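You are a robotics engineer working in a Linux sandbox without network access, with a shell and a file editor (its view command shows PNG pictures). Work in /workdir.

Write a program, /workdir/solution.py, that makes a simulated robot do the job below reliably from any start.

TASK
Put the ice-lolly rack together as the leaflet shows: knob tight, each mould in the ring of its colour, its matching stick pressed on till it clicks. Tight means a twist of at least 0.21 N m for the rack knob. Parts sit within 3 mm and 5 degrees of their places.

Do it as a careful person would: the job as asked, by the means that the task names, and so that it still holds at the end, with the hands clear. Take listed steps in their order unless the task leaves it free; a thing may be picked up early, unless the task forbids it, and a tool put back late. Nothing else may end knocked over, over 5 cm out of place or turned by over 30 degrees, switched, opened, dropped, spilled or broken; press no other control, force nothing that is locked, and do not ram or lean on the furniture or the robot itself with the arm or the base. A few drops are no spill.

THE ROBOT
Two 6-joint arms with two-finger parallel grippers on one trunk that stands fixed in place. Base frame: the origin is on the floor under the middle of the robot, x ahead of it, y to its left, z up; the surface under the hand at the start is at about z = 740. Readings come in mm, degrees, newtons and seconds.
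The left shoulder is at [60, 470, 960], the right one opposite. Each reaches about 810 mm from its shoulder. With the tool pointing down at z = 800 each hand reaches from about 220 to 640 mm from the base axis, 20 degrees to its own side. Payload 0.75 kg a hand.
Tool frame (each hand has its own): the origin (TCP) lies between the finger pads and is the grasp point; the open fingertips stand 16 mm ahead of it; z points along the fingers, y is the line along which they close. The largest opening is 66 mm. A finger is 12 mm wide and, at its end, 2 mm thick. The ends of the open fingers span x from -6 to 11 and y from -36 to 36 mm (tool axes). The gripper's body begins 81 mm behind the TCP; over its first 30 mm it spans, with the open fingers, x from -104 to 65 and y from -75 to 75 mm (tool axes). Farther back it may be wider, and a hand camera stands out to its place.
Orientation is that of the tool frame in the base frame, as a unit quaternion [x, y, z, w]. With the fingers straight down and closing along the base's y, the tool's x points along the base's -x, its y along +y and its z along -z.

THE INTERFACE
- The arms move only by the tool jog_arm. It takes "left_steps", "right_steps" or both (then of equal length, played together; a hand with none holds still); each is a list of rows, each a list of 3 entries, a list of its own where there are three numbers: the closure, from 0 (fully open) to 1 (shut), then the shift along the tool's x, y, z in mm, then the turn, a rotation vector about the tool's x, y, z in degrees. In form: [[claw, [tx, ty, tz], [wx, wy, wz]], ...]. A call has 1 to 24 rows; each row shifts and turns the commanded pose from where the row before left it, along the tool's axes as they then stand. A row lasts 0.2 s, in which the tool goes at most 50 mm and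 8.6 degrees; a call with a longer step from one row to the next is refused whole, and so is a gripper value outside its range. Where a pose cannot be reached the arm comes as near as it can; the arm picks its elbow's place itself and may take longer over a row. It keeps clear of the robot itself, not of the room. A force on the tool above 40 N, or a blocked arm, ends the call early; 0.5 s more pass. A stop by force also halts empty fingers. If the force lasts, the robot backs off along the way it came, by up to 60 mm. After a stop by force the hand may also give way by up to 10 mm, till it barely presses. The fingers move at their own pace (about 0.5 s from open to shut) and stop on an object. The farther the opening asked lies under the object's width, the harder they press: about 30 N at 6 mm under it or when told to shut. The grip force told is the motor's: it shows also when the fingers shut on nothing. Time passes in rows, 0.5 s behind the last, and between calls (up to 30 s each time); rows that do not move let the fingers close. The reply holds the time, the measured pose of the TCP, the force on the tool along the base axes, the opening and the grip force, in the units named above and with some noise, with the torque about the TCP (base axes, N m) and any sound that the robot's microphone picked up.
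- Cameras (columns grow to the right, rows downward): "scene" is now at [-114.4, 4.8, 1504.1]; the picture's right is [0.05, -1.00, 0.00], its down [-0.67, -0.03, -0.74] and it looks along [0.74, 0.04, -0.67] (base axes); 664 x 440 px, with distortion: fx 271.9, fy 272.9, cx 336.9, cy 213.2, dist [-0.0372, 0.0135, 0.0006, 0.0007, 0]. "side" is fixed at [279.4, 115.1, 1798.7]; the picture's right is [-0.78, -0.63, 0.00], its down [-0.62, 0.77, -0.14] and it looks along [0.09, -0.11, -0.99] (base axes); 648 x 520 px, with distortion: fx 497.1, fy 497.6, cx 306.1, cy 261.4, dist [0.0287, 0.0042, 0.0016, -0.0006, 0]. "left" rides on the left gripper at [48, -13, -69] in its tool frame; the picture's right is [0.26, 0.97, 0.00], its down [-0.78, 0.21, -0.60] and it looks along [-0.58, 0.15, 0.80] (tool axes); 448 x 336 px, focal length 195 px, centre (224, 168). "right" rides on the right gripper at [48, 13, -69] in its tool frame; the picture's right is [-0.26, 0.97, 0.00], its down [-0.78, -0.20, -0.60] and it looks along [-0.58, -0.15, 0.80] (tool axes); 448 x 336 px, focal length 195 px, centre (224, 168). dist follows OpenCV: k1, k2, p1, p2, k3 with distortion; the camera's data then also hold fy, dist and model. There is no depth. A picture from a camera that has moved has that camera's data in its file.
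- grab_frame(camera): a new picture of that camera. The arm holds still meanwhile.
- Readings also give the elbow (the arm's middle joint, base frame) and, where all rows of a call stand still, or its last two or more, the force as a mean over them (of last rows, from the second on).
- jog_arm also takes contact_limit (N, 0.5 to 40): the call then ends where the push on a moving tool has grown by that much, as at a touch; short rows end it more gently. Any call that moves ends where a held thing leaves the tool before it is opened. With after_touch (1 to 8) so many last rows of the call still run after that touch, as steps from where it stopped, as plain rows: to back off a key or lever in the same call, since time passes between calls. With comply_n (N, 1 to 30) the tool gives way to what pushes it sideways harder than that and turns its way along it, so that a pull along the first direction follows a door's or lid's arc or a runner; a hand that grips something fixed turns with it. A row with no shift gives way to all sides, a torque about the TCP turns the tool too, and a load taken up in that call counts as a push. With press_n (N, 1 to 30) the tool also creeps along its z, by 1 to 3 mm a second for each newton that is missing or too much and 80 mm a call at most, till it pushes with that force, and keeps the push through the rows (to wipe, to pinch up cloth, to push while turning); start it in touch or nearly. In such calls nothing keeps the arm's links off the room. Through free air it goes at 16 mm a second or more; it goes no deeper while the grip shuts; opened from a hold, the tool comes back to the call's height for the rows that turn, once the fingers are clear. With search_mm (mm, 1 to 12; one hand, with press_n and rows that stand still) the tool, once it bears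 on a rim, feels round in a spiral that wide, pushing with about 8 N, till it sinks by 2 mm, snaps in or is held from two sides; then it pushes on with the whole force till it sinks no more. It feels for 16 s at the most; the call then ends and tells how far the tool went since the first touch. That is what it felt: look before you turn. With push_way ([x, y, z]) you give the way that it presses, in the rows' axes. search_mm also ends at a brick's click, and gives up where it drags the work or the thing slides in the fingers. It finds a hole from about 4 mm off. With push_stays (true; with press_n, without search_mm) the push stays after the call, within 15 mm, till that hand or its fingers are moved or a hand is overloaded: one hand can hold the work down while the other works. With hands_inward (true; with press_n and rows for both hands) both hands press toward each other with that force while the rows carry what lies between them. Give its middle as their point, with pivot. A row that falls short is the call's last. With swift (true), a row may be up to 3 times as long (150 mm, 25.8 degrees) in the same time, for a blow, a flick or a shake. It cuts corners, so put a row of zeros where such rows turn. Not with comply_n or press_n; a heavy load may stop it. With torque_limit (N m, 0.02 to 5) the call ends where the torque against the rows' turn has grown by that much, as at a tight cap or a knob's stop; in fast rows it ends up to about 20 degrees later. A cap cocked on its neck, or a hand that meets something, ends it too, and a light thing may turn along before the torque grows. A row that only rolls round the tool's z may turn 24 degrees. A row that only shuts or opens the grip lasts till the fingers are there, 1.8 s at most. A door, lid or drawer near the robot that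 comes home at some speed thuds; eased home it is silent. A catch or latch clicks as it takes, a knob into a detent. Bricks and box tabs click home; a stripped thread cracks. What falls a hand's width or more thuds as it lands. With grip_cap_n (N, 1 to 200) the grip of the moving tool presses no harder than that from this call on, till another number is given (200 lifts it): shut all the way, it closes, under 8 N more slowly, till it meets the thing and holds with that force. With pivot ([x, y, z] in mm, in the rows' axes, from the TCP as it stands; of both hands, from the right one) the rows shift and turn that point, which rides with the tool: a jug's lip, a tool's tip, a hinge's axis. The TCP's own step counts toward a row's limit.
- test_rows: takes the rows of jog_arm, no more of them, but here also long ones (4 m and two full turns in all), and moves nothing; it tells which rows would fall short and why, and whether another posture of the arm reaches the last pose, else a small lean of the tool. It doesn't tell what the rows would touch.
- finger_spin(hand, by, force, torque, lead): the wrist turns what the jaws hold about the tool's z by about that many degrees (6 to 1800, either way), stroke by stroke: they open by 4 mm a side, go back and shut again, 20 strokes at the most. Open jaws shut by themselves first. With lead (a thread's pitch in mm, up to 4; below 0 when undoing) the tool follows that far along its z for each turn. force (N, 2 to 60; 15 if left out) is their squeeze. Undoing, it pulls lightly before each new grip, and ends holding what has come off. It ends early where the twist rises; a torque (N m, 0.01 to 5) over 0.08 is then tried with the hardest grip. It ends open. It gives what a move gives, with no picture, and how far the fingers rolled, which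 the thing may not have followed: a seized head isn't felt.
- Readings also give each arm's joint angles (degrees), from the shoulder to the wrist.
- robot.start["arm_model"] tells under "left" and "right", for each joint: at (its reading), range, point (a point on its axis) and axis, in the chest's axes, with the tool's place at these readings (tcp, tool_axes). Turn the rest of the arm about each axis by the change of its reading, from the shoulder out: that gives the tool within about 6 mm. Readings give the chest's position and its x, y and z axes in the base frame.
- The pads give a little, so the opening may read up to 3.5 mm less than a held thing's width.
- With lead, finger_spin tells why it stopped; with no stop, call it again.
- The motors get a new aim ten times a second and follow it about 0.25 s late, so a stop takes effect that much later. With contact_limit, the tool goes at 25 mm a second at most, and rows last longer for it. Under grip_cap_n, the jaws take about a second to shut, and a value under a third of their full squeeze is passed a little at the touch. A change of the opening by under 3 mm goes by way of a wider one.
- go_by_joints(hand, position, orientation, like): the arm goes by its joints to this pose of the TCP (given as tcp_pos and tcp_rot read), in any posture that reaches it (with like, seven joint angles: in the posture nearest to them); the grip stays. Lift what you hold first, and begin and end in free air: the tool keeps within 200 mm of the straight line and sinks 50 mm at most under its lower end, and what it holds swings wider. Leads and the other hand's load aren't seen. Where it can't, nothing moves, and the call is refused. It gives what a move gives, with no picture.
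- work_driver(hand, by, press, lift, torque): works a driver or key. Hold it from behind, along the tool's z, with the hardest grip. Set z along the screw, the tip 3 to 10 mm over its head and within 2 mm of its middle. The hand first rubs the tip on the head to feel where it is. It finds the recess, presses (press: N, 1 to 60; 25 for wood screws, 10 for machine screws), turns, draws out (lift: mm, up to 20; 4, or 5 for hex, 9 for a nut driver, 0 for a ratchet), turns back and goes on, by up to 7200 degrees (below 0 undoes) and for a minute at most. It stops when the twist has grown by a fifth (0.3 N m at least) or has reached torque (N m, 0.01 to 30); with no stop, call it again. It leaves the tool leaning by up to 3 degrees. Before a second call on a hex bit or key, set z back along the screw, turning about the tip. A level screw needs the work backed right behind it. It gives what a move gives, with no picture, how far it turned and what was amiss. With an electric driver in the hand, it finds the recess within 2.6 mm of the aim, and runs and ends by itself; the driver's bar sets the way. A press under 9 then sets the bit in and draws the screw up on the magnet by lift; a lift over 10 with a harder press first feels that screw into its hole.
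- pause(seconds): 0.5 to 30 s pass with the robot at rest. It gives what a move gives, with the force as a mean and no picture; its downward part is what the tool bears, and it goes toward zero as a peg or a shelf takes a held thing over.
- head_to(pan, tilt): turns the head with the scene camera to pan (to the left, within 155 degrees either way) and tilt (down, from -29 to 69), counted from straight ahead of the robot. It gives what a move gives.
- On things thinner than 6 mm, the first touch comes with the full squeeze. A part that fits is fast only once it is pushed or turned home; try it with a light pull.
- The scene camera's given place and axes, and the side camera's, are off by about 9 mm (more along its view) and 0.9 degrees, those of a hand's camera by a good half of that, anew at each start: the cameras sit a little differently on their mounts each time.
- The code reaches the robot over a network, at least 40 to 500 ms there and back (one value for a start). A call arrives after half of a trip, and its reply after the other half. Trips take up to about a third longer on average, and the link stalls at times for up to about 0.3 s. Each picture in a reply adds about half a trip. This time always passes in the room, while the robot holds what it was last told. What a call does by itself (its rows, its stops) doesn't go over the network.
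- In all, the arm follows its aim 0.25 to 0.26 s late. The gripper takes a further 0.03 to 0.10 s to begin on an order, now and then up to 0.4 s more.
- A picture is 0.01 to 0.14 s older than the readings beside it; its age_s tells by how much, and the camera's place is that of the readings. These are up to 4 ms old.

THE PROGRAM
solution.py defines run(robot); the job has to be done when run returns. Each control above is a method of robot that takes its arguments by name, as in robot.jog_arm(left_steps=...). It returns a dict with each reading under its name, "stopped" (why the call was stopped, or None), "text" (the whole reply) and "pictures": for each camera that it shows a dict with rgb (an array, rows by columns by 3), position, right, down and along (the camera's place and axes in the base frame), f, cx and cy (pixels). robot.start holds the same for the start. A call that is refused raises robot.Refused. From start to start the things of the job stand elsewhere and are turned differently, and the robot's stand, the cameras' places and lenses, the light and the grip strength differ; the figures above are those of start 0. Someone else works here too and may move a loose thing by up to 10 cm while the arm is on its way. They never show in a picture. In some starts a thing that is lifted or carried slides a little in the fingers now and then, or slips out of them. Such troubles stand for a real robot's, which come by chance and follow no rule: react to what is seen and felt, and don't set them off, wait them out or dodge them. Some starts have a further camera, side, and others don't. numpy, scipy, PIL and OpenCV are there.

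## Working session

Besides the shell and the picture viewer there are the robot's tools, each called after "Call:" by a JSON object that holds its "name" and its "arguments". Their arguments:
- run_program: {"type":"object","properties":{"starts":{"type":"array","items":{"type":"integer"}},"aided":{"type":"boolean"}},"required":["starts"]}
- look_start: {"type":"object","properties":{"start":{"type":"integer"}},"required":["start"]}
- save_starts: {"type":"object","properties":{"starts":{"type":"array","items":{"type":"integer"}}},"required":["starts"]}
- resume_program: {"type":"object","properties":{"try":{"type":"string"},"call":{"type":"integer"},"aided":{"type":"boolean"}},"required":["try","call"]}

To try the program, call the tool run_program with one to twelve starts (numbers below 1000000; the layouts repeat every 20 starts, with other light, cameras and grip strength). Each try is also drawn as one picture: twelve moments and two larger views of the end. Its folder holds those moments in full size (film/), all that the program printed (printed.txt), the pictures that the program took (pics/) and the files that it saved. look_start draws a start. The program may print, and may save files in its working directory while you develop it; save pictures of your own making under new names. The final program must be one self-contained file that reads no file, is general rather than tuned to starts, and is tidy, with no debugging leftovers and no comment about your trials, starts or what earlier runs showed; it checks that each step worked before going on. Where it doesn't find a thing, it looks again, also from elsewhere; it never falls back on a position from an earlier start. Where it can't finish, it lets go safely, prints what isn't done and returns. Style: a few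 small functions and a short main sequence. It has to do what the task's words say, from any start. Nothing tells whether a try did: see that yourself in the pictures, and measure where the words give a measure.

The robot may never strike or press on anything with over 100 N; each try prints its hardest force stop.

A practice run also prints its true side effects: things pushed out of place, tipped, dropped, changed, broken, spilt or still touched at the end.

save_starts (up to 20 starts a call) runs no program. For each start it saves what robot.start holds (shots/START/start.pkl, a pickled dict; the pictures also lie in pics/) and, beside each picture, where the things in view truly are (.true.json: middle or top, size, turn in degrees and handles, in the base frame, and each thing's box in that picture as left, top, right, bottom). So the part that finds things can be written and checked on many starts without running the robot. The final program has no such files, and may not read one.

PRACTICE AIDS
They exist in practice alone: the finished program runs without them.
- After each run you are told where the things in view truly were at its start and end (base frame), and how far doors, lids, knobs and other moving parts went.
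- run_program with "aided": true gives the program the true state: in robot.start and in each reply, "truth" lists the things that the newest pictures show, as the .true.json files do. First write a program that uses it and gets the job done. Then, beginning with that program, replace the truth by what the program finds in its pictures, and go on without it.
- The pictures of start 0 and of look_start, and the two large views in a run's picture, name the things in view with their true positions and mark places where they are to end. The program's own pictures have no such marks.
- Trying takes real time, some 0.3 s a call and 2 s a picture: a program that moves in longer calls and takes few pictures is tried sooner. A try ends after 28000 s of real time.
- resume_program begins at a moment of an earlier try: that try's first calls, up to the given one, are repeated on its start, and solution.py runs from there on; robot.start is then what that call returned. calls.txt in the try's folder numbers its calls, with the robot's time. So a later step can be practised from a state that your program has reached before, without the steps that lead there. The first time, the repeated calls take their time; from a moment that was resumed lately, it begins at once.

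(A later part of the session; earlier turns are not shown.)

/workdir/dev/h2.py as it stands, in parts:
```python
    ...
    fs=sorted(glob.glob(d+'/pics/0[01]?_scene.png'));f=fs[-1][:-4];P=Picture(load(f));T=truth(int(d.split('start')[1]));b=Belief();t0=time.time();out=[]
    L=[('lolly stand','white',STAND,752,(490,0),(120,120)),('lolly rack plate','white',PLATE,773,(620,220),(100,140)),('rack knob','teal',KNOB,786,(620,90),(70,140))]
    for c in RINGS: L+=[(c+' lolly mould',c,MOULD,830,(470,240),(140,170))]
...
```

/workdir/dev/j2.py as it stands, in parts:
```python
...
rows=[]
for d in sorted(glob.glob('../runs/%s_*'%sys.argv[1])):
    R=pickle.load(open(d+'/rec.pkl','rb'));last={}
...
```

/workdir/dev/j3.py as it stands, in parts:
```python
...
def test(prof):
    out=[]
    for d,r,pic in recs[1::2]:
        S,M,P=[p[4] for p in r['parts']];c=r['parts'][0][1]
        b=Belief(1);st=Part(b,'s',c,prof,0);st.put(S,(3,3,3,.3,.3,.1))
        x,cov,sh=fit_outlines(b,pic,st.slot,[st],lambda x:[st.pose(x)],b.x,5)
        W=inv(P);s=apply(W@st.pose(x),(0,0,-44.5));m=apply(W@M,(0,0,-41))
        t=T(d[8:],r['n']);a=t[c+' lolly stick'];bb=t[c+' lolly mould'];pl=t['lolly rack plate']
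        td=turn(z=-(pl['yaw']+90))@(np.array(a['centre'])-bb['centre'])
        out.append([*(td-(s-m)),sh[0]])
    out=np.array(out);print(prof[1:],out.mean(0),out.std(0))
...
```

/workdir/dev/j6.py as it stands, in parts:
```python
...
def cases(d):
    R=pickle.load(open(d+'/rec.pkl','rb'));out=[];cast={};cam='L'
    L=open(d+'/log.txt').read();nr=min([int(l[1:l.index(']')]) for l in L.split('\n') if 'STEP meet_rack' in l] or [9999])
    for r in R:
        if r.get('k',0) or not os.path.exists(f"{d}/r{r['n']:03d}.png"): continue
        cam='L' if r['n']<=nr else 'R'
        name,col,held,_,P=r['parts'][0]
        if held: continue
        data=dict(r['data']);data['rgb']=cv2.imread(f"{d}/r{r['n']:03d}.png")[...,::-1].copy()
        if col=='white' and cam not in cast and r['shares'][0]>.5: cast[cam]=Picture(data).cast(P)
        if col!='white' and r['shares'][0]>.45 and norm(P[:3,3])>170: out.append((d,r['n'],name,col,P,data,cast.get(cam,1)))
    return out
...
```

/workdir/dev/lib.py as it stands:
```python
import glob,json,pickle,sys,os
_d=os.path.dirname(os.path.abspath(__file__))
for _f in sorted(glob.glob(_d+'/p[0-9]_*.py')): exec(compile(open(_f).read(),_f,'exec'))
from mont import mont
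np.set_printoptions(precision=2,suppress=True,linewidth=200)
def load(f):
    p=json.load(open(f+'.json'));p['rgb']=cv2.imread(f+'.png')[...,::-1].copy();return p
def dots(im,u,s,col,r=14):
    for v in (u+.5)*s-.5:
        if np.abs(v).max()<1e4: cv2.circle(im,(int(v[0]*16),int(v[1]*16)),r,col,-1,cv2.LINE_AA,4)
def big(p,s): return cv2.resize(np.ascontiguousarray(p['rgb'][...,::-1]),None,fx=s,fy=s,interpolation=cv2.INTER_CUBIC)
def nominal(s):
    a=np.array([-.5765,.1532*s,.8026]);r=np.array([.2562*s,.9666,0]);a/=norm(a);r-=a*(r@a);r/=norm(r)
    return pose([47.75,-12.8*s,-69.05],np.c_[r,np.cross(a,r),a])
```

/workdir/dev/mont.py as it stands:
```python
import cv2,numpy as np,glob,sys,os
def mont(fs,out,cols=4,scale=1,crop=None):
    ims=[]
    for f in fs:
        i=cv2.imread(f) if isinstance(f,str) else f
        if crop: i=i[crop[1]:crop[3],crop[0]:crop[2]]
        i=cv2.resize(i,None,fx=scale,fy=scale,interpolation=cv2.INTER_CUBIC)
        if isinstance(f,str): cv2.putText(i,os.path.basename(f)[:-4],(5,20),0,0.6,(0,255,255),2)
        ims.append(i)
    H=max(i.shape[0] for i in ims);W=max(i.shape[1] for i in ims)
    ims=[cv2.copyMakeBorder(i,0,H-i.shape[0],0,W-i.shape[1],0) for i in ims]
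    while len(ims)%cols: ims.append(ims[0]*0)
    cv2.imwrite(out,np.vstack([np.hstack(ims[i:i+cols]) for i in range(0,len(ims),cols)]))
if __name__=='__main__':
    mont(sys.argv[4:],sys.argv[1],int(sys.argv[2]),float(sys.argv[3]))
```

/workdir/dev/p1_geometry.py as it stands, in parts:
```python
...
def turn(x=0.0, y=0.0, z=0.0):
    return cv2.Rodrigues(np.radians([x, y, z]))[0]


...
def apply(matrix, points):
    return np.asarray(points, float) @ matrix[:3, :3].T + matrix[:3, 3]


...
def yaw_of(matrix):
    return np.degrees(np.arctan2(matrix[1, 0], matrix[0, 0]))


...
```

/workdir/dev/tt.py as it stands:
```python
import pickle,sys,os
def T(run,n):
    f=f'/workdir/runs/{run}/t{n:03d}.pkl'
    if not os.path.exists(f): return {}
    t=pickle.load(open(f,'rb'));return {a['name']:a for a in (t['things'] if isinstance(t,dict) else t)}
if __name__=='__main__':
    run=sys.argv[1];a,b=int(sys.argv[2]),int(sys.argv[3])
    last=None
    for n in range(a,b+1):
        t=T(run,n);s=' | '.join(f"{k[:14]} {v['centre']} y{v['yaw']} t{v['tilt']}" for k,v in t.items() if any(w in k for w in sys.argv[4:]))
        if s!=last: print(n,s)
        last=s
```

```bash
cd /workdir/dev; cat > j8.py <<'E'
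from lib import *
from tt import T
for kind in ('plate','mould','knob'):
  rows=[]
  for d in sorted(glob.glob('../runs/%s_*'%sys.argv[1])):
    R=pickle.load(open(d+'/rec.pkl','rb'))
    for r in R:
        names=[p[0] for p in r['parts']]
        if len(names)==2 and kind in names[0] and r['parts'][0][2]:
            S,P=[p[4] for p in r['parts']];W=inv(P)@S
            s=apply(W,(0,0,{'plate':-3,'mould':-41,'knob':-19}[kind]))
            t=T(d[8:],r['n'])
            try:
                a=t[{'plate':'lolly rack plate','knob':'rack knob'}.get(kind) or names[0].replace(' ',' lolly ')];b=t['lolly stand' if kind=='plate' else 'lolly rack plate']
            except KeyError: continue
            td=turn(z=-(b['yaw']+90))@(np.array(a['centre'])-b['centre'])+(0,0,22 if kind=='plate' else -3)
            lo,hi={'plate':(52,80),'mould':(44,70),'knob':(19,60)}[kind]
            if lo<s[2]<hi: rows.append([int(d.split('start')[1]),*(td-s),*(W[:2,2]*57.3),a['tilt'],(a['yaw']-b['yaw']-yaw_of(W)) if kind=='plate' else 0])
  rows=np.array(rows);print(kind,len(rows),rows.mean(0)[1:],rows.std(0)[1:])
  for s in np.unique(rows[:,0]): print('  ',s,rows[rows[:,0]==s].mean(0)[1:])
E
python3 j8.py 014; awk '/STEP fit_mould/{n++} n==4' ../runs/014_start5/log.txt | cut -c1-215 | sed -n '14,75p'
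```

```text
plate 37 [ 0.97 -0.31  0.95 -0.5   0.21  1.46  0.26] [0.38 0.43 1.39 0.85 0.35 1.72 0.41]
   1.0 [ 1.1  -0.45  0.68 -0.52  0.17  0.9  -0.04]
   2.0 [ 0.73 -0.06  0.36 -0.81  0.05  2.    0.  ]
   3.0 [ 1.03 -0.26  1.09 -0.54  0.27  0.57  0.34]
   4.0 [ 0.91 -0.81 -0.6  -0.02  0.25  0.    0.18]
   5.0 [ 1.13 -0.33  1.25 -0.44  0.3   1.2   0.17]
   7.0 [ 0.86 -0.19  1.9  -0.35  0.24  3.29  0.93]
mould 126 [ 0.4  -0.42  0.02  0.02 -0.04  1.7   0.  ] [1.15 0.91 1.66 0.51 0.37 2.55 0.  ]
   1.0 [ 0.05 -0.45 -0.16 -0.11 -0.07  1.5   0.  ]
   2.0 [ 0.39 -0.27  0.07  0.34 -0.28  2.45  0.  ]
   3.0 [ 1.24 -1.35  0.63 -0.05  0.15  2.59  0.  ]
   4.0 [ 0.27  0.13 -0.19  0.    0.02  0.23  0.  ]
   5.0 [ 0.21 -0.51 -0.38 -0.01  0.01  1.73  0.  ]
   7.0 [ 0.16 -0.02  0.22 -0.09 -0.07  1.61  0.  ]
knob 40 [-1.27  1.3   2.97 -0.16  0.24  0.8   0.  ] [0.7  0.69 0.86 0.25 0.36 1.6  0.  ]
   1.0 [-0.83  1.    2.65 -0.19  0.21  1.    0.  ]
   2.0 [-1.14  1.41  3.66 -0.02  0.26  2.12  0.  ]
   3.0 [-1.79  1.03  2.4  -0.35  0.44  0.2   0.  ]
   4.0 [-1.43  1.29  3.37 -0.14  0.09  0.38  0.  ]
   5.0 [-1.45  1.53  2.23 -0.07  0.17  0.    0.  ]
   7.0 [-1.22  1.62  3.07 -0.24  0.37  0.5   0.  ]
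[327] l move [265.1 -89.5 914.7]  err [-0.3  0.8 -1.1] [-0.2  0.   0.2] F [-5.1, 20.9, -2.9] w 32.7 t 477.4
[328] l move [265.1 -89.5 884.7]  err [-0.3  0.4 -1.9] [ 0.1  0.1 -0.3] F [0.9, -4.7, 5.4] w 32.7 t 478.9
[329] fit yellow mould* 0.63 d[ 0.  -0.  -0.1] at[ -5.6  -0.1 -13.1][-19.4   0.4 -53.9]; plate 0.57 d[-0.9  0.8 -1.1] at[303.5 -21.7 795. ][ 0.  -0.   3.3];
[330] l move [264.9 -89.3 877.7]  err [ 0.1  0.5 -1.6] [-0.1  0.1 -0.2] F [1.0, -3.9, 3.8] w 32.7 t 480.5
[331] l move [264.9 -89.3 871.7]  err [ 0.7  0.9 -1.8] [0.3 0.1 0.2] F [-3.4, 14.5, 1.1] w 32.7 t 481.6
[332] fit yellow mould* 0.66 d[ 0.  0. -0.] at[ -5.6  -0.1 -13.1][-19.4   0.3 -53.9]; plate 0.59 d[ 0.2  0.3 -0.2] at[303.5 -21.7 795. ][ 0.  -0.   3.3];
[333] l move [264.9 -89.3 865.7]  err [ 0.8 -0.3  0.7] [-0.1 -0.1  0. ] F [1.2, -4.0, 4.2] w 32.7 t 483.2
[334] l move [264.9 -89.3 859.7]  err [ 0.4  0.4 -0.8] [ 0.  -0.1 -0.1] F [1.6, -4.6, 4.7] w 32.7 t 484.3
[335] l move [264.9 -89.3 853.7]  err [ 0.3  0.  -1.3] [-0.   0.2  0.3] F [-1.3, 0.9, 3.1] w 32.7 t 485.3
[336] l move [264.9 -89.3 821.2]  err [ 1.7 -2.1 11.4] [-0.5 -0.5  0.3] F [1.2, -2.7, 16.8] w 32.7 t 487.6
[337] fit yellow mould* 0.69 d[-0.  -0.1  0.1] at[ -5.6  -0.2 -13.2][-20.1   0.3 -53.7]; plate 0.50 d[ 0.1 -0.  -0.1] at[303.5 -21.7 795. ][ 0.  -0.   3.3];
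[338] l move [265.  -89.4 884.6]  err [ 0.2 -1.1 -0.4] [-0.1  0.2  0.4] F [0.2, 0.0, -7.0] w 32.7 t 490.2
[339] fit yellow mould* 0.62 d[-0.1 -0.   0.1] at[ -5.7  -0.2 -13.3][-20.2   0.2 -53.6]; plate 0.56 d[-0.4 -0.3  0.2] at[303.5 -21.7 795. ][ 0.  -0.   3.3];
[340] l move [265.1 -89.4 877.5]  err [-0.1 -0.6 -0.1] [-0.2 -0.1  0.4] F [5.2, -12.8, 1.3] w 32.7 t 491.7
[341] l move [265.1 -89.4 871.5]  err [-0.2 -0.2  0.3] [-0.1 -0.1  0.1] F [1.5, -4.4, 5.1] w 32.7 t 492.8
[342] fit yellow mould* 0.65 d[ 0. -0. -0.] at[ -5.7  -0.3 -13.3][-20.2   0.2 -53.6]; plate 0.56 d[-0.   0.2 -0.2] at[303.5 -21.6 795. ][ 0.  -0.   3.3];
[343] l move [265.  -89.3 865.5]  err [-0.6  0.1 -0.4] [0.4 0.2 0. ] F [-0.4, 2.1, 3.9] w 32.7 t 494.4
[344] l move [265.  -89.3 859.5]  err [-0.7 -1.6  1.8] [-0.4 -0.  -0.1] F [0.7, -3.9, 5.7] w 32.7 t 495.4
[345] l move [265.  -89.3 853.5]  err [-1.  -1.3  0.2] [-0.4 -0.  -0.2] F [1.3, -4.7, 4.7] w 32.7 t 496.7
[346] l move [265.  -89.3 821. ]  err [ 0.8 -2.1 11.4] [-0.8 -0.7 -0.3] F [-2.0, 5.1, 16.7] w 32.7 t 499.3
[347] fit yellow mould* 0.58 d[ 0.2 -0.1  0. ] at[ -5.9  -0.2 -13.3][-20.5   0.3 -53.5]; plate 0.57 d[-0.  -0.  -0.3] at[303.5 -21.6 795. ][ 0.  -0.   3.3];
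[348] l move [264.9 -89.3 884.5]  err [-0.5 -1.1  0.4] [ 0.1  0.1 -0.4] F [-0.1, 1.5, -7.7] w 32.7 t 501.9
[349] fit yellow mould* 0.58 d[ 0.2 -0.2  0.1] at[ -6.1  -0.2 -13.2][-20.6   0.5 -53.4]; plate 0.54 d[ 0.1 -0.2  0.5] at[303.5 -21.6 795. ][ 0.  -0.   3.3];
[350] l move [264.8 -89.1 877.4]  err [ 1.2 -0.9  1. ] [-0.2  0.1  0. ] F [1.5, -4.1, 4.8] w 32.7 t 503.5
[351] l move [264.8 -89.1 871.4]  err [ 0.4 -0.1 -0.2] [-0.1  0.1  0.1] F [1.9, -4.2, 4.8] w 32.7 t 504.6
[352] fit yellow mould* 0.68 d[ 0.2 -0.1 -0. ] at[ -6.3  -0.1 -13.1][-21.1   0.2 -53.3]; plate 0.58 d[ 0.   0.1 -0.2] at[303.5 -21.6 795. ][ 0.  -0.   3.2];
[353] l move [264.6 -89.1 865.4]  err [ 0.6  1.3 -0.9] [0.2 0.1 0.3] F [1.1, 2.6, 3.3] w 32.7 t 506.1
[354] l move [264.6 -89.1 859.4]  err [ 0.8 -0.2  1.1] [-0.1  0.   0.3] F [1.1, -3.5, 5.5] w 32.7 t 507.2
[355] l move [264.6 -89.1 853.4]  err [ 1.  -0.5  0.9] [-0.1  0.   0.2] F [1.6, -3.3, 4.1] w 32.7 t 508.2
[356] l move [264.6 -89.1 820.9]  err [ 1.  -2.  11.5] [-0.5 -0.4 -0.3] F [-0.3, 1.4, 12.9] w 32.7 t 510.9
[357] fit yellow mould* 0.68 d[ 0.1 -0.1  0.1] at[ -6.4  -0.1 -13.1][-21.9   0.2 -53. ]; plate 0.58 d[ 0.2  0.  -0.1] at[303.5 -21.6 795. ][ 0.  -0.   3.3];
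[358] l move [264.6 -89.2 884.4]  err [-0.1  0.6  0.3] [0.  0.1 0.2] F [0.2, 2.5, -7.3] w 32.7 t 513.5
[359] fit yellow mould* 0.63 d[ 0.1 -0.1 -0. ] at[ -6.5  -0.1 -13. ][-22.    0.6 -52.9]; plate 0.55 d[-0.2 -0.3  0.4] at[303.4 -21.5 795. ][ 0.  -0.   3.2];
[360] l move [264.6 -89.  877.4]  err [-0.2 -0.7  0.9] [0.  0.1 0.2] F [1.3, -2.7, 4.5] w 32.7 t 515.1
[361] l move [264.6 -89.  871.4]  err [-0.4 -1.1 -0. ] [0.1 0.2 0. ] F [0.7, -4.2, 4.7] w 32.7 t 516.1
[362] fit yellow mould* 0.65 d[ 0.2 -0.1 -0. ] at[ -6.6  -0.1 -12.9][-21.9   0.2 -52.9]; plate 0.59 d[ 0.1  0.2 -0.2] at[303.4 -21.5 795. ][ 0.  -0.   3.2];
[363] l move [264.4 -88.9 865.5]  err [-1.   0.1 -1.2] [-0.1 -0.1 -0.1] F [1.1, -5.6, 4.1] w 32.7 t 517.6
[364] l move [264.4 -88.9 859.5]  err [-0.9  0.5 -1. ] [ 0.4 -0.  -0.1] F [-5.2, 15.4, 1.5] w 32.7 t 518.7
[365] l move [264.4 -88.9 853.5]  err [-0.8 -0.3  0.9] [-0.1 -0.2 -0.3] F [1.0, -4.4, 4.5] w 32.7 t 519.7
[366] l move [264.4 -88.9 821. ]  err [ 1.5 -1.8  9.6] [-0.6 -0.3 -0.3] F [-0.4, 2.3, 11.6] w 32.7 t 522.3
[367] fit yellow mould* 0.39 d[-0.1  0.1 -0.2] at[ -6.5  -0.1 -12.8][-22.4   0.2 -52.7]; plate 0.55 d[ 0.1  0.2 -0.2] at[303.4 -21.5 795. ][ 0.  -0.   3.2];
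[368] l move [264.6 -89.1 884.6]  err [-0.   0.6  0.8] [-0.2 -0.3  0.4] F [0.2, 0.6, -7.3] w 32.3 t 524.9
[369] fit yellow mould* 0.54 d[-0.3  0.  -1.6] at[ -6.4  -0.2 -13.3][-23.5   0.9 -52.2]; plate 0.45 d[-0.5  0.5 -0.2] at[303.4 -21.5 795. ][ 0.  -0.   3.3];
[370] l move [265.2 -89.2 877.2]  err [-0.3 -0.3  0. ] [-0.1 -0.1 -0.2] F [1.7, -4.1, 5.1] w 32.3 t 526.8
[371] l move [265.2 -89.2 871.2]  err [-0.8  0.7 -0.3] [0.  0.1 0.2] F [-0.5, 0.6, 3.1] w 32.3 t 527.9
[372] fit yellow mould* 0.57 d[-0.1  0.2  0.1] at[ -6.4  -0.2 -13.4][-24.3   0.7 -51.9]; plate 0.55 d[-0.3  0.4  0.1] at[303.4 -21.5 795. ][ 0.  -0.   3.2];
[373] l move [265.3 -89.4 865.1]  err [ 0.6  1.5 -4.1] [ 0.2 -0.1 -0.1] F [1.8, -4.4, 3.0] w 32.3 t 529.4
[374] l move [265.3 -89.4 859.1]  err [0.6 1.1 0.7] [0.1 0.1 0.1] F [-4.2, 15.9, 2.2] w 32.3 t 530.3
[375] l move [265.3 -89.4 853.1]  err [0.7 1.1 1.6] [-0.3 -0.1  0.2] F [1.3, -3.8, 3.9] w 32.3 t 531.4
[376] l move [265.3 -89.4 820.6]  err [ 1.5 -1.2 12.4] [-0.7 -0.4 -0.2] F [-1.7, 1.2, 14.9] w 32.3 t 533.9
[377] fit yellow mould* 0.49 d[ 0.  -0.   0.1] at[ -6.5  -0.2 -13.4][-24.8   0.6 -51.7]; plate 0.53 d[-0.1  0.4 -0.1] at[303.4 -21.5 795. ][ 0.  -0.   3.2];
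[378] l move [265.4 -89.5 884. ]  err [ 0.3  0.7 -0.4] [-0.  -0.3 -0.1] F [0.8, 1.3, -7.9] w 32.3 t 536.5
[379] fit yellow mould* 0.53 d[ 0.1 -0.2 -1.9] at[ -6.6  -0.3 -13.5][-24.6   0.7 -51.7]; plate 0.51 d[-0.3 -0.3  0.5] at[303.4 -21.5 795. ][ 0.  -0.   3.2];
[380] l move [265.4 -89.3 876.9]  err [-0.6 -0.9  3.7] [-0.4  0.1 -0.3] F [-4.2, 12.2, 1.1] w 32.3 t 538.0
[381] l move [265.4 -89.3 870.9]  err [-0.4 -0.2  0.1] [-0.3 -0.  -0.3] F [0.5, -1.8, 4.2] w 32.3 t 539.2
[382] fit yellow mould* 0.58 d[-0.  -0.1 -0.1] at[ -6.6  -0.4 -13.5][-24.7   0.4 -51.7]; plate 0.56 d[ 0.1  0.2 -0.1] at[303.4 -21.5 795. ][ 0.  -0.   3.2];
[383] l move [265.4 -89.3 864.9]  err [-0.5  0.1 -0.1] [ 0.3 -0.  -0.1] F [-2.7, 6.8, 3.5] w 32.3 t 540.9
[384] l move [265.4 -89.3 858.9]  err [-0.3 -1.3  1. ] [-0.1  0.1 -0. ] F [0.0, -3.8, 4.6] w 32.3 t 541.9
[385] l move [265.4 -89.3 852.9]  err [-0.7 -1.4  1.4] [-0.2  0.3 -0. ] F [0.5, -3.7, 5.0] w 32.3 t 543.0
[386] l move [265.4 -89.3 820.4]  err [ 0.7 -1.8 12.5] [-0.6 -0.3 -0. ] F [-1.6, -0.1, 17.8] w 32.3 t 545.6
[387] fit yellow mould* 0.49 d[-0.  -0.1  0. ] at[ -6.7  -0.4 -13.5][-25.1   0.1 -51.5]; plate 0.53 d[ 0.  -0.2 -0.1] at[303.4 -21.4 795. ][ 0.  -0.   3.2];
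[388] l move [265.4 -89.3 883.9]  err [-0.3  0.1 -0.6] [ 0.2  0.2 -0.5] F [-1.2, -0.2, -7.9] w 32.3 t 548.2
```

```bash
cd /workdir/dev; python3 tt.py 014_start5 332 412 "yellow lolly mo" "rack plate" | cut -c1-130 | awk 'NR<40 || NR>56'; for s in 1 2 3 4 5 7; do awk '/STEP fit_mould/{c=$5} /STEP meet/{c=""} c&&/l move/&&/w 3[0-9]\./{ s=$0; gsub(/[\[\]]/," ",s); split(s,a," "); if (a[10]>3.5) print "'$s'",c,$0 } c&&/UPRIGHT False/{print "'$s'",$0}' ../runs/014_start$s/log.txt | cut -c1-130; done
```

```text
332 lolly rack pla [298.0, -30.0, 792.0] y-88.0 t0 | yellow lolly m [259.0, -97.0, 843.0] y-180.0 t1
333 lolly rack pla [298.0, -30.0, 792.0] y-88.0 t0 | yellow lolly m [259.0, -98.0, 840.0] y-180.0 t1
334 lolly rack pla [298.0, -30.0, 792.0] y-88.0 t0 | yellow lolly m [259.0, -97.0, 832.0] y180.0 t1
335 lolly rack pla [298.0, -30.0, 792.0] y-88.0 t0 | yellow lolly m [259.0, -98.0, 825.0] y-180.0 t1
336 lolly rack pla [298.0, -30.0, 792.0] y-88.0 t0 | yellow lolly m [260.0, -100.0, 806.0] y-180.0 t1
338 lolly rack pla [298.0, -30.0, 792.0] y-88.0 t0 | yellow lolly m [259.0, -99.0, 857.0] y-179.0 t1
340 lolly rack pla [298.0, -30.0, 792.0] y-88.0 t0 | yellow lolly m [258.0, -98.0, 851.0] y-179.0 t0
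341 lolly rack pla [298.0, -30.0, 792.0] y-88.0 t0 | yellow lolly m [258.0, -98.0, 845.0] y-180.0 t0
343 lolly rack pla [298.0, -30.0, 792.0] y-88.0 t0 | yellow lolly m [258.0, -97.0, 838.0] y-180.0 t1
344 lolly rack pla [298.0, -30.0, 792.0] y-88.0 t0 | yellow lolly m [257.0, -100.0, 834.0] y-180.0 t0
345 lolly rack pla [298.0, -30.0, 792.0] y-88.0 t0 | yellow lolly m [257.0, -99.0, 827.0] y-180.0 t0
346 lolly rack pla [298.0, -30.0, 792.0] y-88.0 t0 | yellow lolly m [259.0, -100.0, 806.0] y-180.0 t1
348 lolly rack pla [298.0, -30.0, 792.0] y-88.0 t0 | yellow lolly m [257.0, -98.0, 858.0] y-180.0 t2
350 lolly rack pla [298.0, -30.0, 792.0] y-88.0 t0 | yellow lolly m [259.0, -98.0, 852.0] y-179.0 t2
351 lolly rack pla [298.0, -30.0, 792.0] y-88.0 t0 | yellow lolly m [258.0, -97.0, 845.0] y-179.0 t2
352 lolly rack pla [298.0, -30.0, 792.0] y-88.0 t0 | yellow lolly m [258.0, -97.0, 844.0] y-179.0 t2
353 lolly rack pla [298.0, -30.0, 792.0] y-88.0 t0 | yellow lolly m [258.0, -96.0, 838.0] y-179.0 t1
354 lolly rack pla [298.0, -30.0, 792.0] y-88.0 t0 | yellow lolly m [259.0, -98.0, 834.0] y-179.0 t1
355 lolly rack pla [298.0, -30.0, 792.0] y-88.0 t0 | yellow lolly m [259.0, -98.0, 828.0] y-179.0 t1
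356 lolly rack pla [298.0, -30.0, 792.0] y-88.0 t0 | yellow lolly m [258.0, -100.0, 806.0] y-179.0 t1
358 lolly rack pla [298.0, -31.0, 792.0] y-88.0 t0 | yellow lolly m [258.0, -97.0, 858.0] y-179.0 t1
360 lolly rack pla [298.0, -31.0, 792.0] y-88.0 t0 | yellow lolly m [258.0, -98.0, 852.0] y-179.0 t1
361 lolly rack pla [298.0, -31.0, 792.0] y-88.0 t0 | yellow lolly m [257.0, -99.0, 845.0] y-179.0 t1
363 lolly rack pla [298.0, -31.0, 792.0] y-88.0 t0 | yellow lolly m [257.0, -98.0, 838.0] y-179.0 t1
364 lolly rack pla [298.0, -31.0, 792.0] y-88.0 t0 | yellow lolly m [257.0, -97.0, 832.0] y-179.0 t1
365 lolly rack pla [298.0, -31.0, 792.0] y-88.0 t0 | yellow lolly m [257.0, -98.0, 828.0] y-179.0 t1
366 lolly rack pla [298.0, -31.0, 792.0] y-88.0 t0 | yellow lolly m [258.0, -99.0, 805.0] y-178.0 t5
367 lolly rack pla [298.0, -31.0, 792.0] y-88.0 t0 | yellow lolly m [258.0, -99.0, 804.0] y-178.0 t5
368 lolly rack pla [297.0, -29.0, 792.0] y-89.0 t0 | yellow lolly m [257.0, -96.0, 859.0] y-178.0 t5
369 lolly rack pla [297.0, -29.0, 792.0] y-89.0 t0 | yellow lolly m [257.0, -97.0, 859.0] y-178.0 t5
370 lolly rack pla [297.0, -29.0, 792.0] y-89.0 t0 | yellow lolly m [258.0, -97.0, 850.0] y-178.0 t4
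371 lolly rack pla [297.0, -29.0, 792.0] y-89.0 t0 | yellow lolly m [257.0, -96.0, 844.0] y-178.0 t5
373 lolly rack pla [297.0, -29.0, 792.0] y-89.0 t0 | yellow lolly m [259.0, -96.0, 834.0] y-178.0 t4
374 lolly rack pla [297.0, -29.0, 792.0] y-89.0 t0 | yellow lolly m [259.0, -96.0, 833.0] y-178.0 t4
375 lolly rack pla [297.0, -29.0, 792.0] y-89.0 t0 | yellow lolly m [259.0, -96.0, 828.0] y-178.0 t3
376 lolly rack pla [297.0, -29.0, 792.0] y-89.0 t0 | yellow lolly m [259.0, -99.0, 807.0] y-179.0 t3
378 lolly rack pla [297.0, -30.0, 792.0] y-88.0 t0 | yellow lolly m [259.0, -96.0, 856.0] y-178.0 t3
380 lolly rack pla [297.0, -30.0, 792.0] y-88.0 t0 | yellow lolly m [257.0, -98.0, 854.0] y-179.0 t3
381 lolly rack pla [297.0, -30.0, 792.0] y-88.0 t0 | yellow lolly m [257.0, -97.0, 845.0] y-179.0 t3
404 lolly rack pla [297.0, -30.0, 792.0] y-88.0 t0 | yellow lolly m [256.0, -98.0, 832.0] y-178.0 t4
405 lolly rack pla [297.0, -30.0, 792.0] y-88.0 t0 | yellow lolly m [256.0, -98.0, 827.0] y-178.0 t4
406 lolly rack pla [297.0, -30.0, 792.0] y-88.0 t0 | yellow lolly m [257.0, -97.0, 794.0] y-178.0 t4
409 lolly rack pla [297.0, -30.0, 792.0] y-88.0 t0 | yellow lolly m [256.0, -97.0, 793.0] y-179.0 t0
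1 purple [294] l move [344.3 -89.2 823.5]  err [ 2.  -1.7  9.1] [-0.6 -0.6  0. ] F [3.8, -8.8, 11.8] w 32.5 t 402.9
1 purple [304] l move [344.7 -89.2 823.1]  err [1.4 0.5 4.1] [-0.9 -0.3 -0.1] F [4.0, -7.7, 4.8] w 32.3 t 413.0
1 orange [416] l move [258.5 -21.6 824. ]  err [ 1.2 -1.6 10.8] [-0.6 -0.2 -0.2] F [-3.0, 3.8, 16.6] w 32.6 t 546.9
1 orange [418] l move [258.3 -21.6 887.3]  err [ 1.4 -1.1  3.7] [-0.1 -0.3  0.2] F [-0.1, 0.9, -8.2] w 32.6 t 549.3
2 blue [283] l move [344.5 -25.8 822.9]  err [ 2.4 -1.8  8.9] [-0.8 -0.6 -0.3] F [1.9, -4.7, 11.2] w 32.8 t 434.2
2 blue [293] l move [345.4 -26.2 822.3]  err [ 1.4 -1.9 11.8] [-0.7 -0.7 -0.4] F [-1.2, -0.6, 17.5] w 32.8 t 446.6
2 green [331] l move [349.9  40.4 823.6]  err [ 2.5 -1.6  8.5] [-0.9 -0.6  0.1] F [-0.4, 0.7, 11.9] w 32.8 t 496.2
2 orange [397] l move [262.4 -20.2 823.4]  err [ 1.3 -2.  11.1] [-0.7 -0.7 -0.3] F [-1.0, -0.5, 17.1] w 32.8 t 588.1
2 red [435] l move [266.5  46.3 821.9]  err [ 1.9 -2.1 10.2] [-0.1 -0.7 -0.8] F [-2.1, 4.9, 20.8] w 33.0 t 639.5
3 red [383] l move [270.2  49.3 821.6]  err [ 7.1 -8.  28.4] [-3.  -2.2 -0.2] F [-3.9, 8.8, 29.7] w 32.5 t 558.0
3 red [391] l move [274.2  47.3 856. ]  err [ 0.2 -2.   4.1] [-0.3 -0.2 -0.6] F [0.3, -1.9, 9.6] w 32.5 t 565.8
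3 red [399] l move [273.7  47.5 856.2]  err [ 0.9 -0.5  3.9] [-0.3 -0.3 -0.2] F [-1.2, -1.5, 7.7] w 32.5 t 572.7
3 red [400] l move [273.7  47.5 850.2]  err [ 2.  -2.3 10.1] [-1.  -0.5 -0.4] F [-3.2, 4.8, 13.2] w 32.5 t 573.9
3 red [408] l move [273.2  48.1 856.4]  err [ 1.9 -0.5  3.9] [-0.5 -0.6  0.2] F [1.8, -0.4, 8.1] w 32.5 t 581.1
3 red [409] l move [273.2  48.1 850.4]  err [ 2.9 -2.3  9.9] [-1.2 -0.9 -0.1] F [-2.7, 0.0, 14.1] w 32.5 t 582.3
3 red [419] l move [272.8  48.5 817.9]  err [ 7.6 -8.2 25.1] [-2.7 -1.8 -0.2] F [-1.2, 4.5, 21.6] w 32.5 t 593.2
4 yellow [321] l move [255.  -82.5 823.8]  err [ 0.6 -1.1 11.3] [-0.3 -0.5 -0.3] F [-1.3, -1.2, 15.3] w 32.6 t 451.9
4 yellow [331] l move [255.1 -82.5 823.6]  err [ 1.  -2.3 11.5] [-0.3 -0.4 -0.3] F [-1.3, 2.0, 17.0] w 32.6 t 462.4
4 yellow [341] l move [255.2 -82.6 823.5]  err [ 1.  -2.  11.3] [-0.6 -0.6 -0.3] F [-1.9, -2.8, 17.3] w 32.6 t 472.7
4 orange [379] l move [260.7 -16.1 823. ]  err [ 1.1 -1.5 10.8] [-0.7 -0.6 -0.3] F [-3.6, 2.4, 21.0] w 32.8 t 517.9
4 red [417] l move [267.8  48.9 822.3]  err [ 1.2 -2.3 11.3] [-0.9 -0.5 -0.2] F [-3.9, 3.6, 21.1] w 32.6 t 562.9
5 yellow [336] l move [264.9 -89.3 821.2]  err [ 1.7 -2.1 11.4] [-0.5 -0.5  0.3] F [1.2, -2.7, 16.8] w 32.7 t 487.6
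5 yellow [346] l move [265.  -89.3 821. ]  err [ 0.8 -2.1 11.4] [-0.8 -0.7 -0.3] F [-2.0, 5.1, 16.7] w 32.7 t 499.3
5 yellow [356] l move [264.6 -89.1 820.9]  err [ 1.  -2.  11.5] [-0.5 -0.4 -0.3] F [-0.3, 1.4, 12.9] w 32.7 t 510.9
5 yellow [366] l move [264.4 -88.9 821. ]  err [ 1.5 -1.8  9.6] [-0.6 -0.3 -0.3] F [-0.4, 2.3, 11.6] w 32.7 t 522.3
5 yellow [376] l move [265.3 -89.4 820.6]  err [ 1.5 -1.2 12.4] [-0.7 -0.4 -0.2] F [-1.7, 1.2, 14.9] w 32.3 t 533.9
5 yellow [380] l move [265.4 -89.3 876.9]  err [-0.6 -0.9  3.7] [-0.4  0.1 -0.3] F [-4.2, 12.2, 1.1] w 32.3 t 538.0
5 yellow [386] l move [265.4 -89.3 820.4]  err [ 0.7 -1.8 12.5] [-0.6 -0.3 -0. ] F [-1.6, -0.1, 17.8] w 32.3 t 545.6
5 yellow [396] l move [265.4 -89.2 820.3]  err [ 0.8 -1.7 12.3] [-0.5 -0.4 -0.4] F [-1.1, 3.4, 17.3] w 32.3 t 556.9
7 purple [265] l move [349.6 -90.7 824.1]  err [ 2.6 -2.2  8.7] [-0.8 -0.6 -0.1] F [4.5, -5.7, 10.5] w 32.8 t 378.6
7 purple [267] l move [349.6 -91.1 888.1]  err [ 0.4 -0.3  5. ] [-0.4 -0.2  0.1] F [1.0, 0.4, -7.8] w 32.8 t 380.9
7 orange [387] l move [268.5 -21.1 823.7]  err [ 0.8 -2.  10. ] [-0.5 -0.4 -0.3] F [-2.9, 0.8, 19.9] w 32.8 t 526.3
7 red [425] l move [271.1  44.8 822.6]  err [ 1.3 -2.8 10.6] [-1.1 -0.7 -0.5] F [-2.9, 4.3, 17.9] w 32.8 t 571.6
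```

```bash
cd /workdir/dev; R=../runs/014_start1; K=$(grep "knob\*" $R/log.txt | sed 's/\].*//;s/\[//' | tr '\n' ' '); echo $K; set -- $K; python3 mont.py ../v/a.png 2 1.15 $R/o053_0.jpg $R/o$(printf %03d $2)_0.jpg $R/o$(printf %03d $5)_0.jpg $R/r$(printf %03d $5).png;  awk '/STEP fit_mould/{n++} n==6' ../runs/014_start3/log.txt | cut -c1-200 | sed -n '12,32p'; python3 tt.py 014_start3 372 392 "red lolly mo" "rack plate"
```

```text
131 134 137 150 153 157 159 162 166
[372] fit red mould* 0.75 d[-0.1  0.1  0.2] at[ -5.2  -0.3 -12.7][-20.1   0.1 -53.7];
[373] l move [487.7 232.  920. ]  err [-0.2 -0.8 -0.1] [ 0.  -0.3 -0.3] F [1.5, -1.9, -8.4] w 32.8 t 543.9
[374] l move [270.1  49.3 915.2]  err [ 0.3 -0.2  2.4] [-0.  -0.5 -0. ] F [-3.8, 12.7, -0.8] w 32.8 t 547.6
[375] l move [270.1  49.3 885.2]  err [ 0.5  2.6 -1.6] [ 0.1  0.1 -0.3] F [0.2, -1.9, 6.0] w 32.8 t 549.3
[376] fit red mould* 0.75 d[-0.1  0.1  0.1] at[ -5.1  -0.3 -12.8][-20.1   0.2 -53.6]; plate 0.59 d[ 0.3  0.7 -1.5] at[306.1 -20.7 794.9][ 0.  -0.  -5.2];
[377] l move [270.3  49.3 878.1]  err [1.9 0.4 0.2] [-0.  -0.   0.3] F [-3.5, 11.8, 2.1] w 32.8 t 550.8
[378] l move [270.3  49.3 872.1]  err [ 0.7  0.6 -1.3] [-0.1  0.1  0. ] F [1.7, -2.3, 5.3] w 32.8 t 551.8
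[379] fit red mould* 0.76 d[-0. -0.  0.] at[ -5.1  -0.3 -12.8][-20.    0.  -53.7]; plate 0.57 d[ 0.1  0.  -0.3] at[306.1 -20.7 794.9][ 0.  -0.  -5.2];
[380] l move [270.2  49.3 866.1]  err [ 1.2 -0.2  0.5] [-0.1 -0.1  0.2] F [-2.7, 8.1, 2.6] w 32.8 t 553.4
[381] l move [270.2  49.3 860.1]  err [ 0.5  0.1 -0.1] [ 0.1 -0.1 -0. ] F [-0.6, 1.3, 5.0] w 32.8 t 554.4
[382] l move [270.2  49.3 854.1]  err [0.9 0.2 0.4] [ 0.1 -0.1 -0. ] F [0.6, -2.4, 4.5] w 32.8 t 555.4
[383] l move [270.2  49.3 821.6]  err [ 7.1 -8.  28.4] [-3.  -2.2 -0.2] F [-3.9, 8.8, 29.7] w 32.5 t 558.0
[384] fit red mould* 0.27 d[-0.   0.1 -0.8] at[ -5.5  -0.2 -14. ][-20.3  -0.5 -53.6]; plate 0.57 d[ 0.  -0.1 -0.1] at[306.1 -20.7 794.9][ 0.  -0.  -5.3];
[385] l move [270.2  49.  883.8]  err [-0.7 -0.5  0.4] [ 0.1  0.2 -0.1] F [0.1, -0.1, -8.9] w 32.5 t 560.2
[386] fit red mould* 0.21 d[-0.1  0.4 -1.3] at[ -5.5  -0.  -14.9][-21.4  -1.5 -53.1]; plate 0.58 d[-0.1  0.2 -0. ] at[306.1 -20.7 794.9][ 0.  -0.  -5.2];
[386] fit plate 0.57 d[-0.1  0.2 -0. ] at[306.1 -20.7 794.9][ 0.  -0.  -5.3];
[386] fit red mould* 0.55 d[-1.2 -1.7  1.4] at[ -6.8  -2.3 -17.2][-32.4  -1.4 -47.2];
[387] l move [274.6  47.6 873.8]  err [ 0.4 -0.  -1.6] [0.2 0.1 0.3] F [4.6, -13.8, -5.4] w 32.5 t 562.3
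[388] l move [274.6  47.6 867.8]  err [-0.2  0.5 -0.1] [ 0.   0.1 -0. ] F [-0.8, -0.2, 3.6] w 32.5 t 563.3
[389] fit red mould* 0.51 d[ 0.4  0.  -0.2] at[ -7.   -2.  -16.9][-32.7  -2.2 -47. ]; plate 0.52 d[-0.6  0.   0. ] at[306.2 -20.7 794.9][ 0.  -0.  -5.3];
[390] l move [274.2  47.3 862. ]  err [ 0.6  0.1 -0.1] [ 0.3 -0.3  0.1] F [0.1, -1.8, 5.1] w 32.5 t 564.8
372 lolly rack pla [313.0, -21.0, 792.0] y-96.0 t0 | red lolly moul [497.0, 230.0, 812.0] y-180.0 t1
373 lolly rack pla [313.0, -21.0, 792.0] y-96.0 t0 | red lolly moul [496.0, 230.0, 892.0] y-180.0 t1
374 lolly rack pla [313.0, -21.0, 792.0] y-96.0 t0 | red lolly moul [278.0, 48.0, 891.0] y-179.0 t1
375 lolly rack pla [313.0, -21.0, 792.0] y-96.0 t0 | red lolly moul [278.0, 51.0, 857.0] y-180.0 t0
377 lolly rack pla [313.0, -21.0, 792.0] y-96.0 t0 | red lolly moul [280.0, 49.0, 851.0] y-179.0 t0
378 lolly rack pla [313.0, -21.0, 792.0] y-96.0 t0 | red lolly moul [279.0, 49.0, 843.0] y-179.0 t0
380 lolly rack pla [313.0, -21.0, 792.0] y-96.0 t0 | red lolly moul [279.0, 48.0, 838.0] y-179.0 t0
381 lolly rack pla [313.0, -21.0, 792.0] y-96.0 t0 | red lolly moul [279.0, 49.0, 832.0] y-179.0 t0
382 lolly rack pla [313.0, -21.0, 792.0] y-96.0 t0 | red lolly moul [279.0, 49.0, 827.0] y-179.0 t0
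383 lolly rack pla [313.0, -21.0, 792.0] y-96.0 t0 | red lolly moul [283.0, 42.0, 825.0] y-177.0 t9
385 lolly rack pla [313.0, -21.0, 792.0] y-96.0 t0 | red lolly moul [274.0, 51.0, 859.0] y-176.0 t13
386 lolly rack pla [313.0, -21.0, 792.0] y-96.0 t0 | red lolly moul [274.0, 51.0, 860.0] y-176.0 t13
387 lolly rack pla [313.0, -21.0, 792.0] y-96.0 t0 | red lolly moul [284.0, 46.0, 848.0] y-176.0 t1
388 lolly rack pla [313.0, -21.0, 792.0] y-96.0 t0 | red lolly moul [284.0, 46.0, 843.0] y-176.0 t1
389 lolly rack pla [313.0, -21.0, 792.0] y-96.0 t0 | red lolly moul [283.0, 46.0, 843.0] y-177.0 t1
390 lolly rack pla [313.0, -21.0, 792.0] y-96.0 t0 | red lolly moul [283.0, 45.0, 838.0] y-176.0 t2
391 lolly rack pla [313.0, -21.0, 792.0] y-96.0 t0 | red lolly moul [283.0, 43.0, 836.0] y-177.0 t2
```

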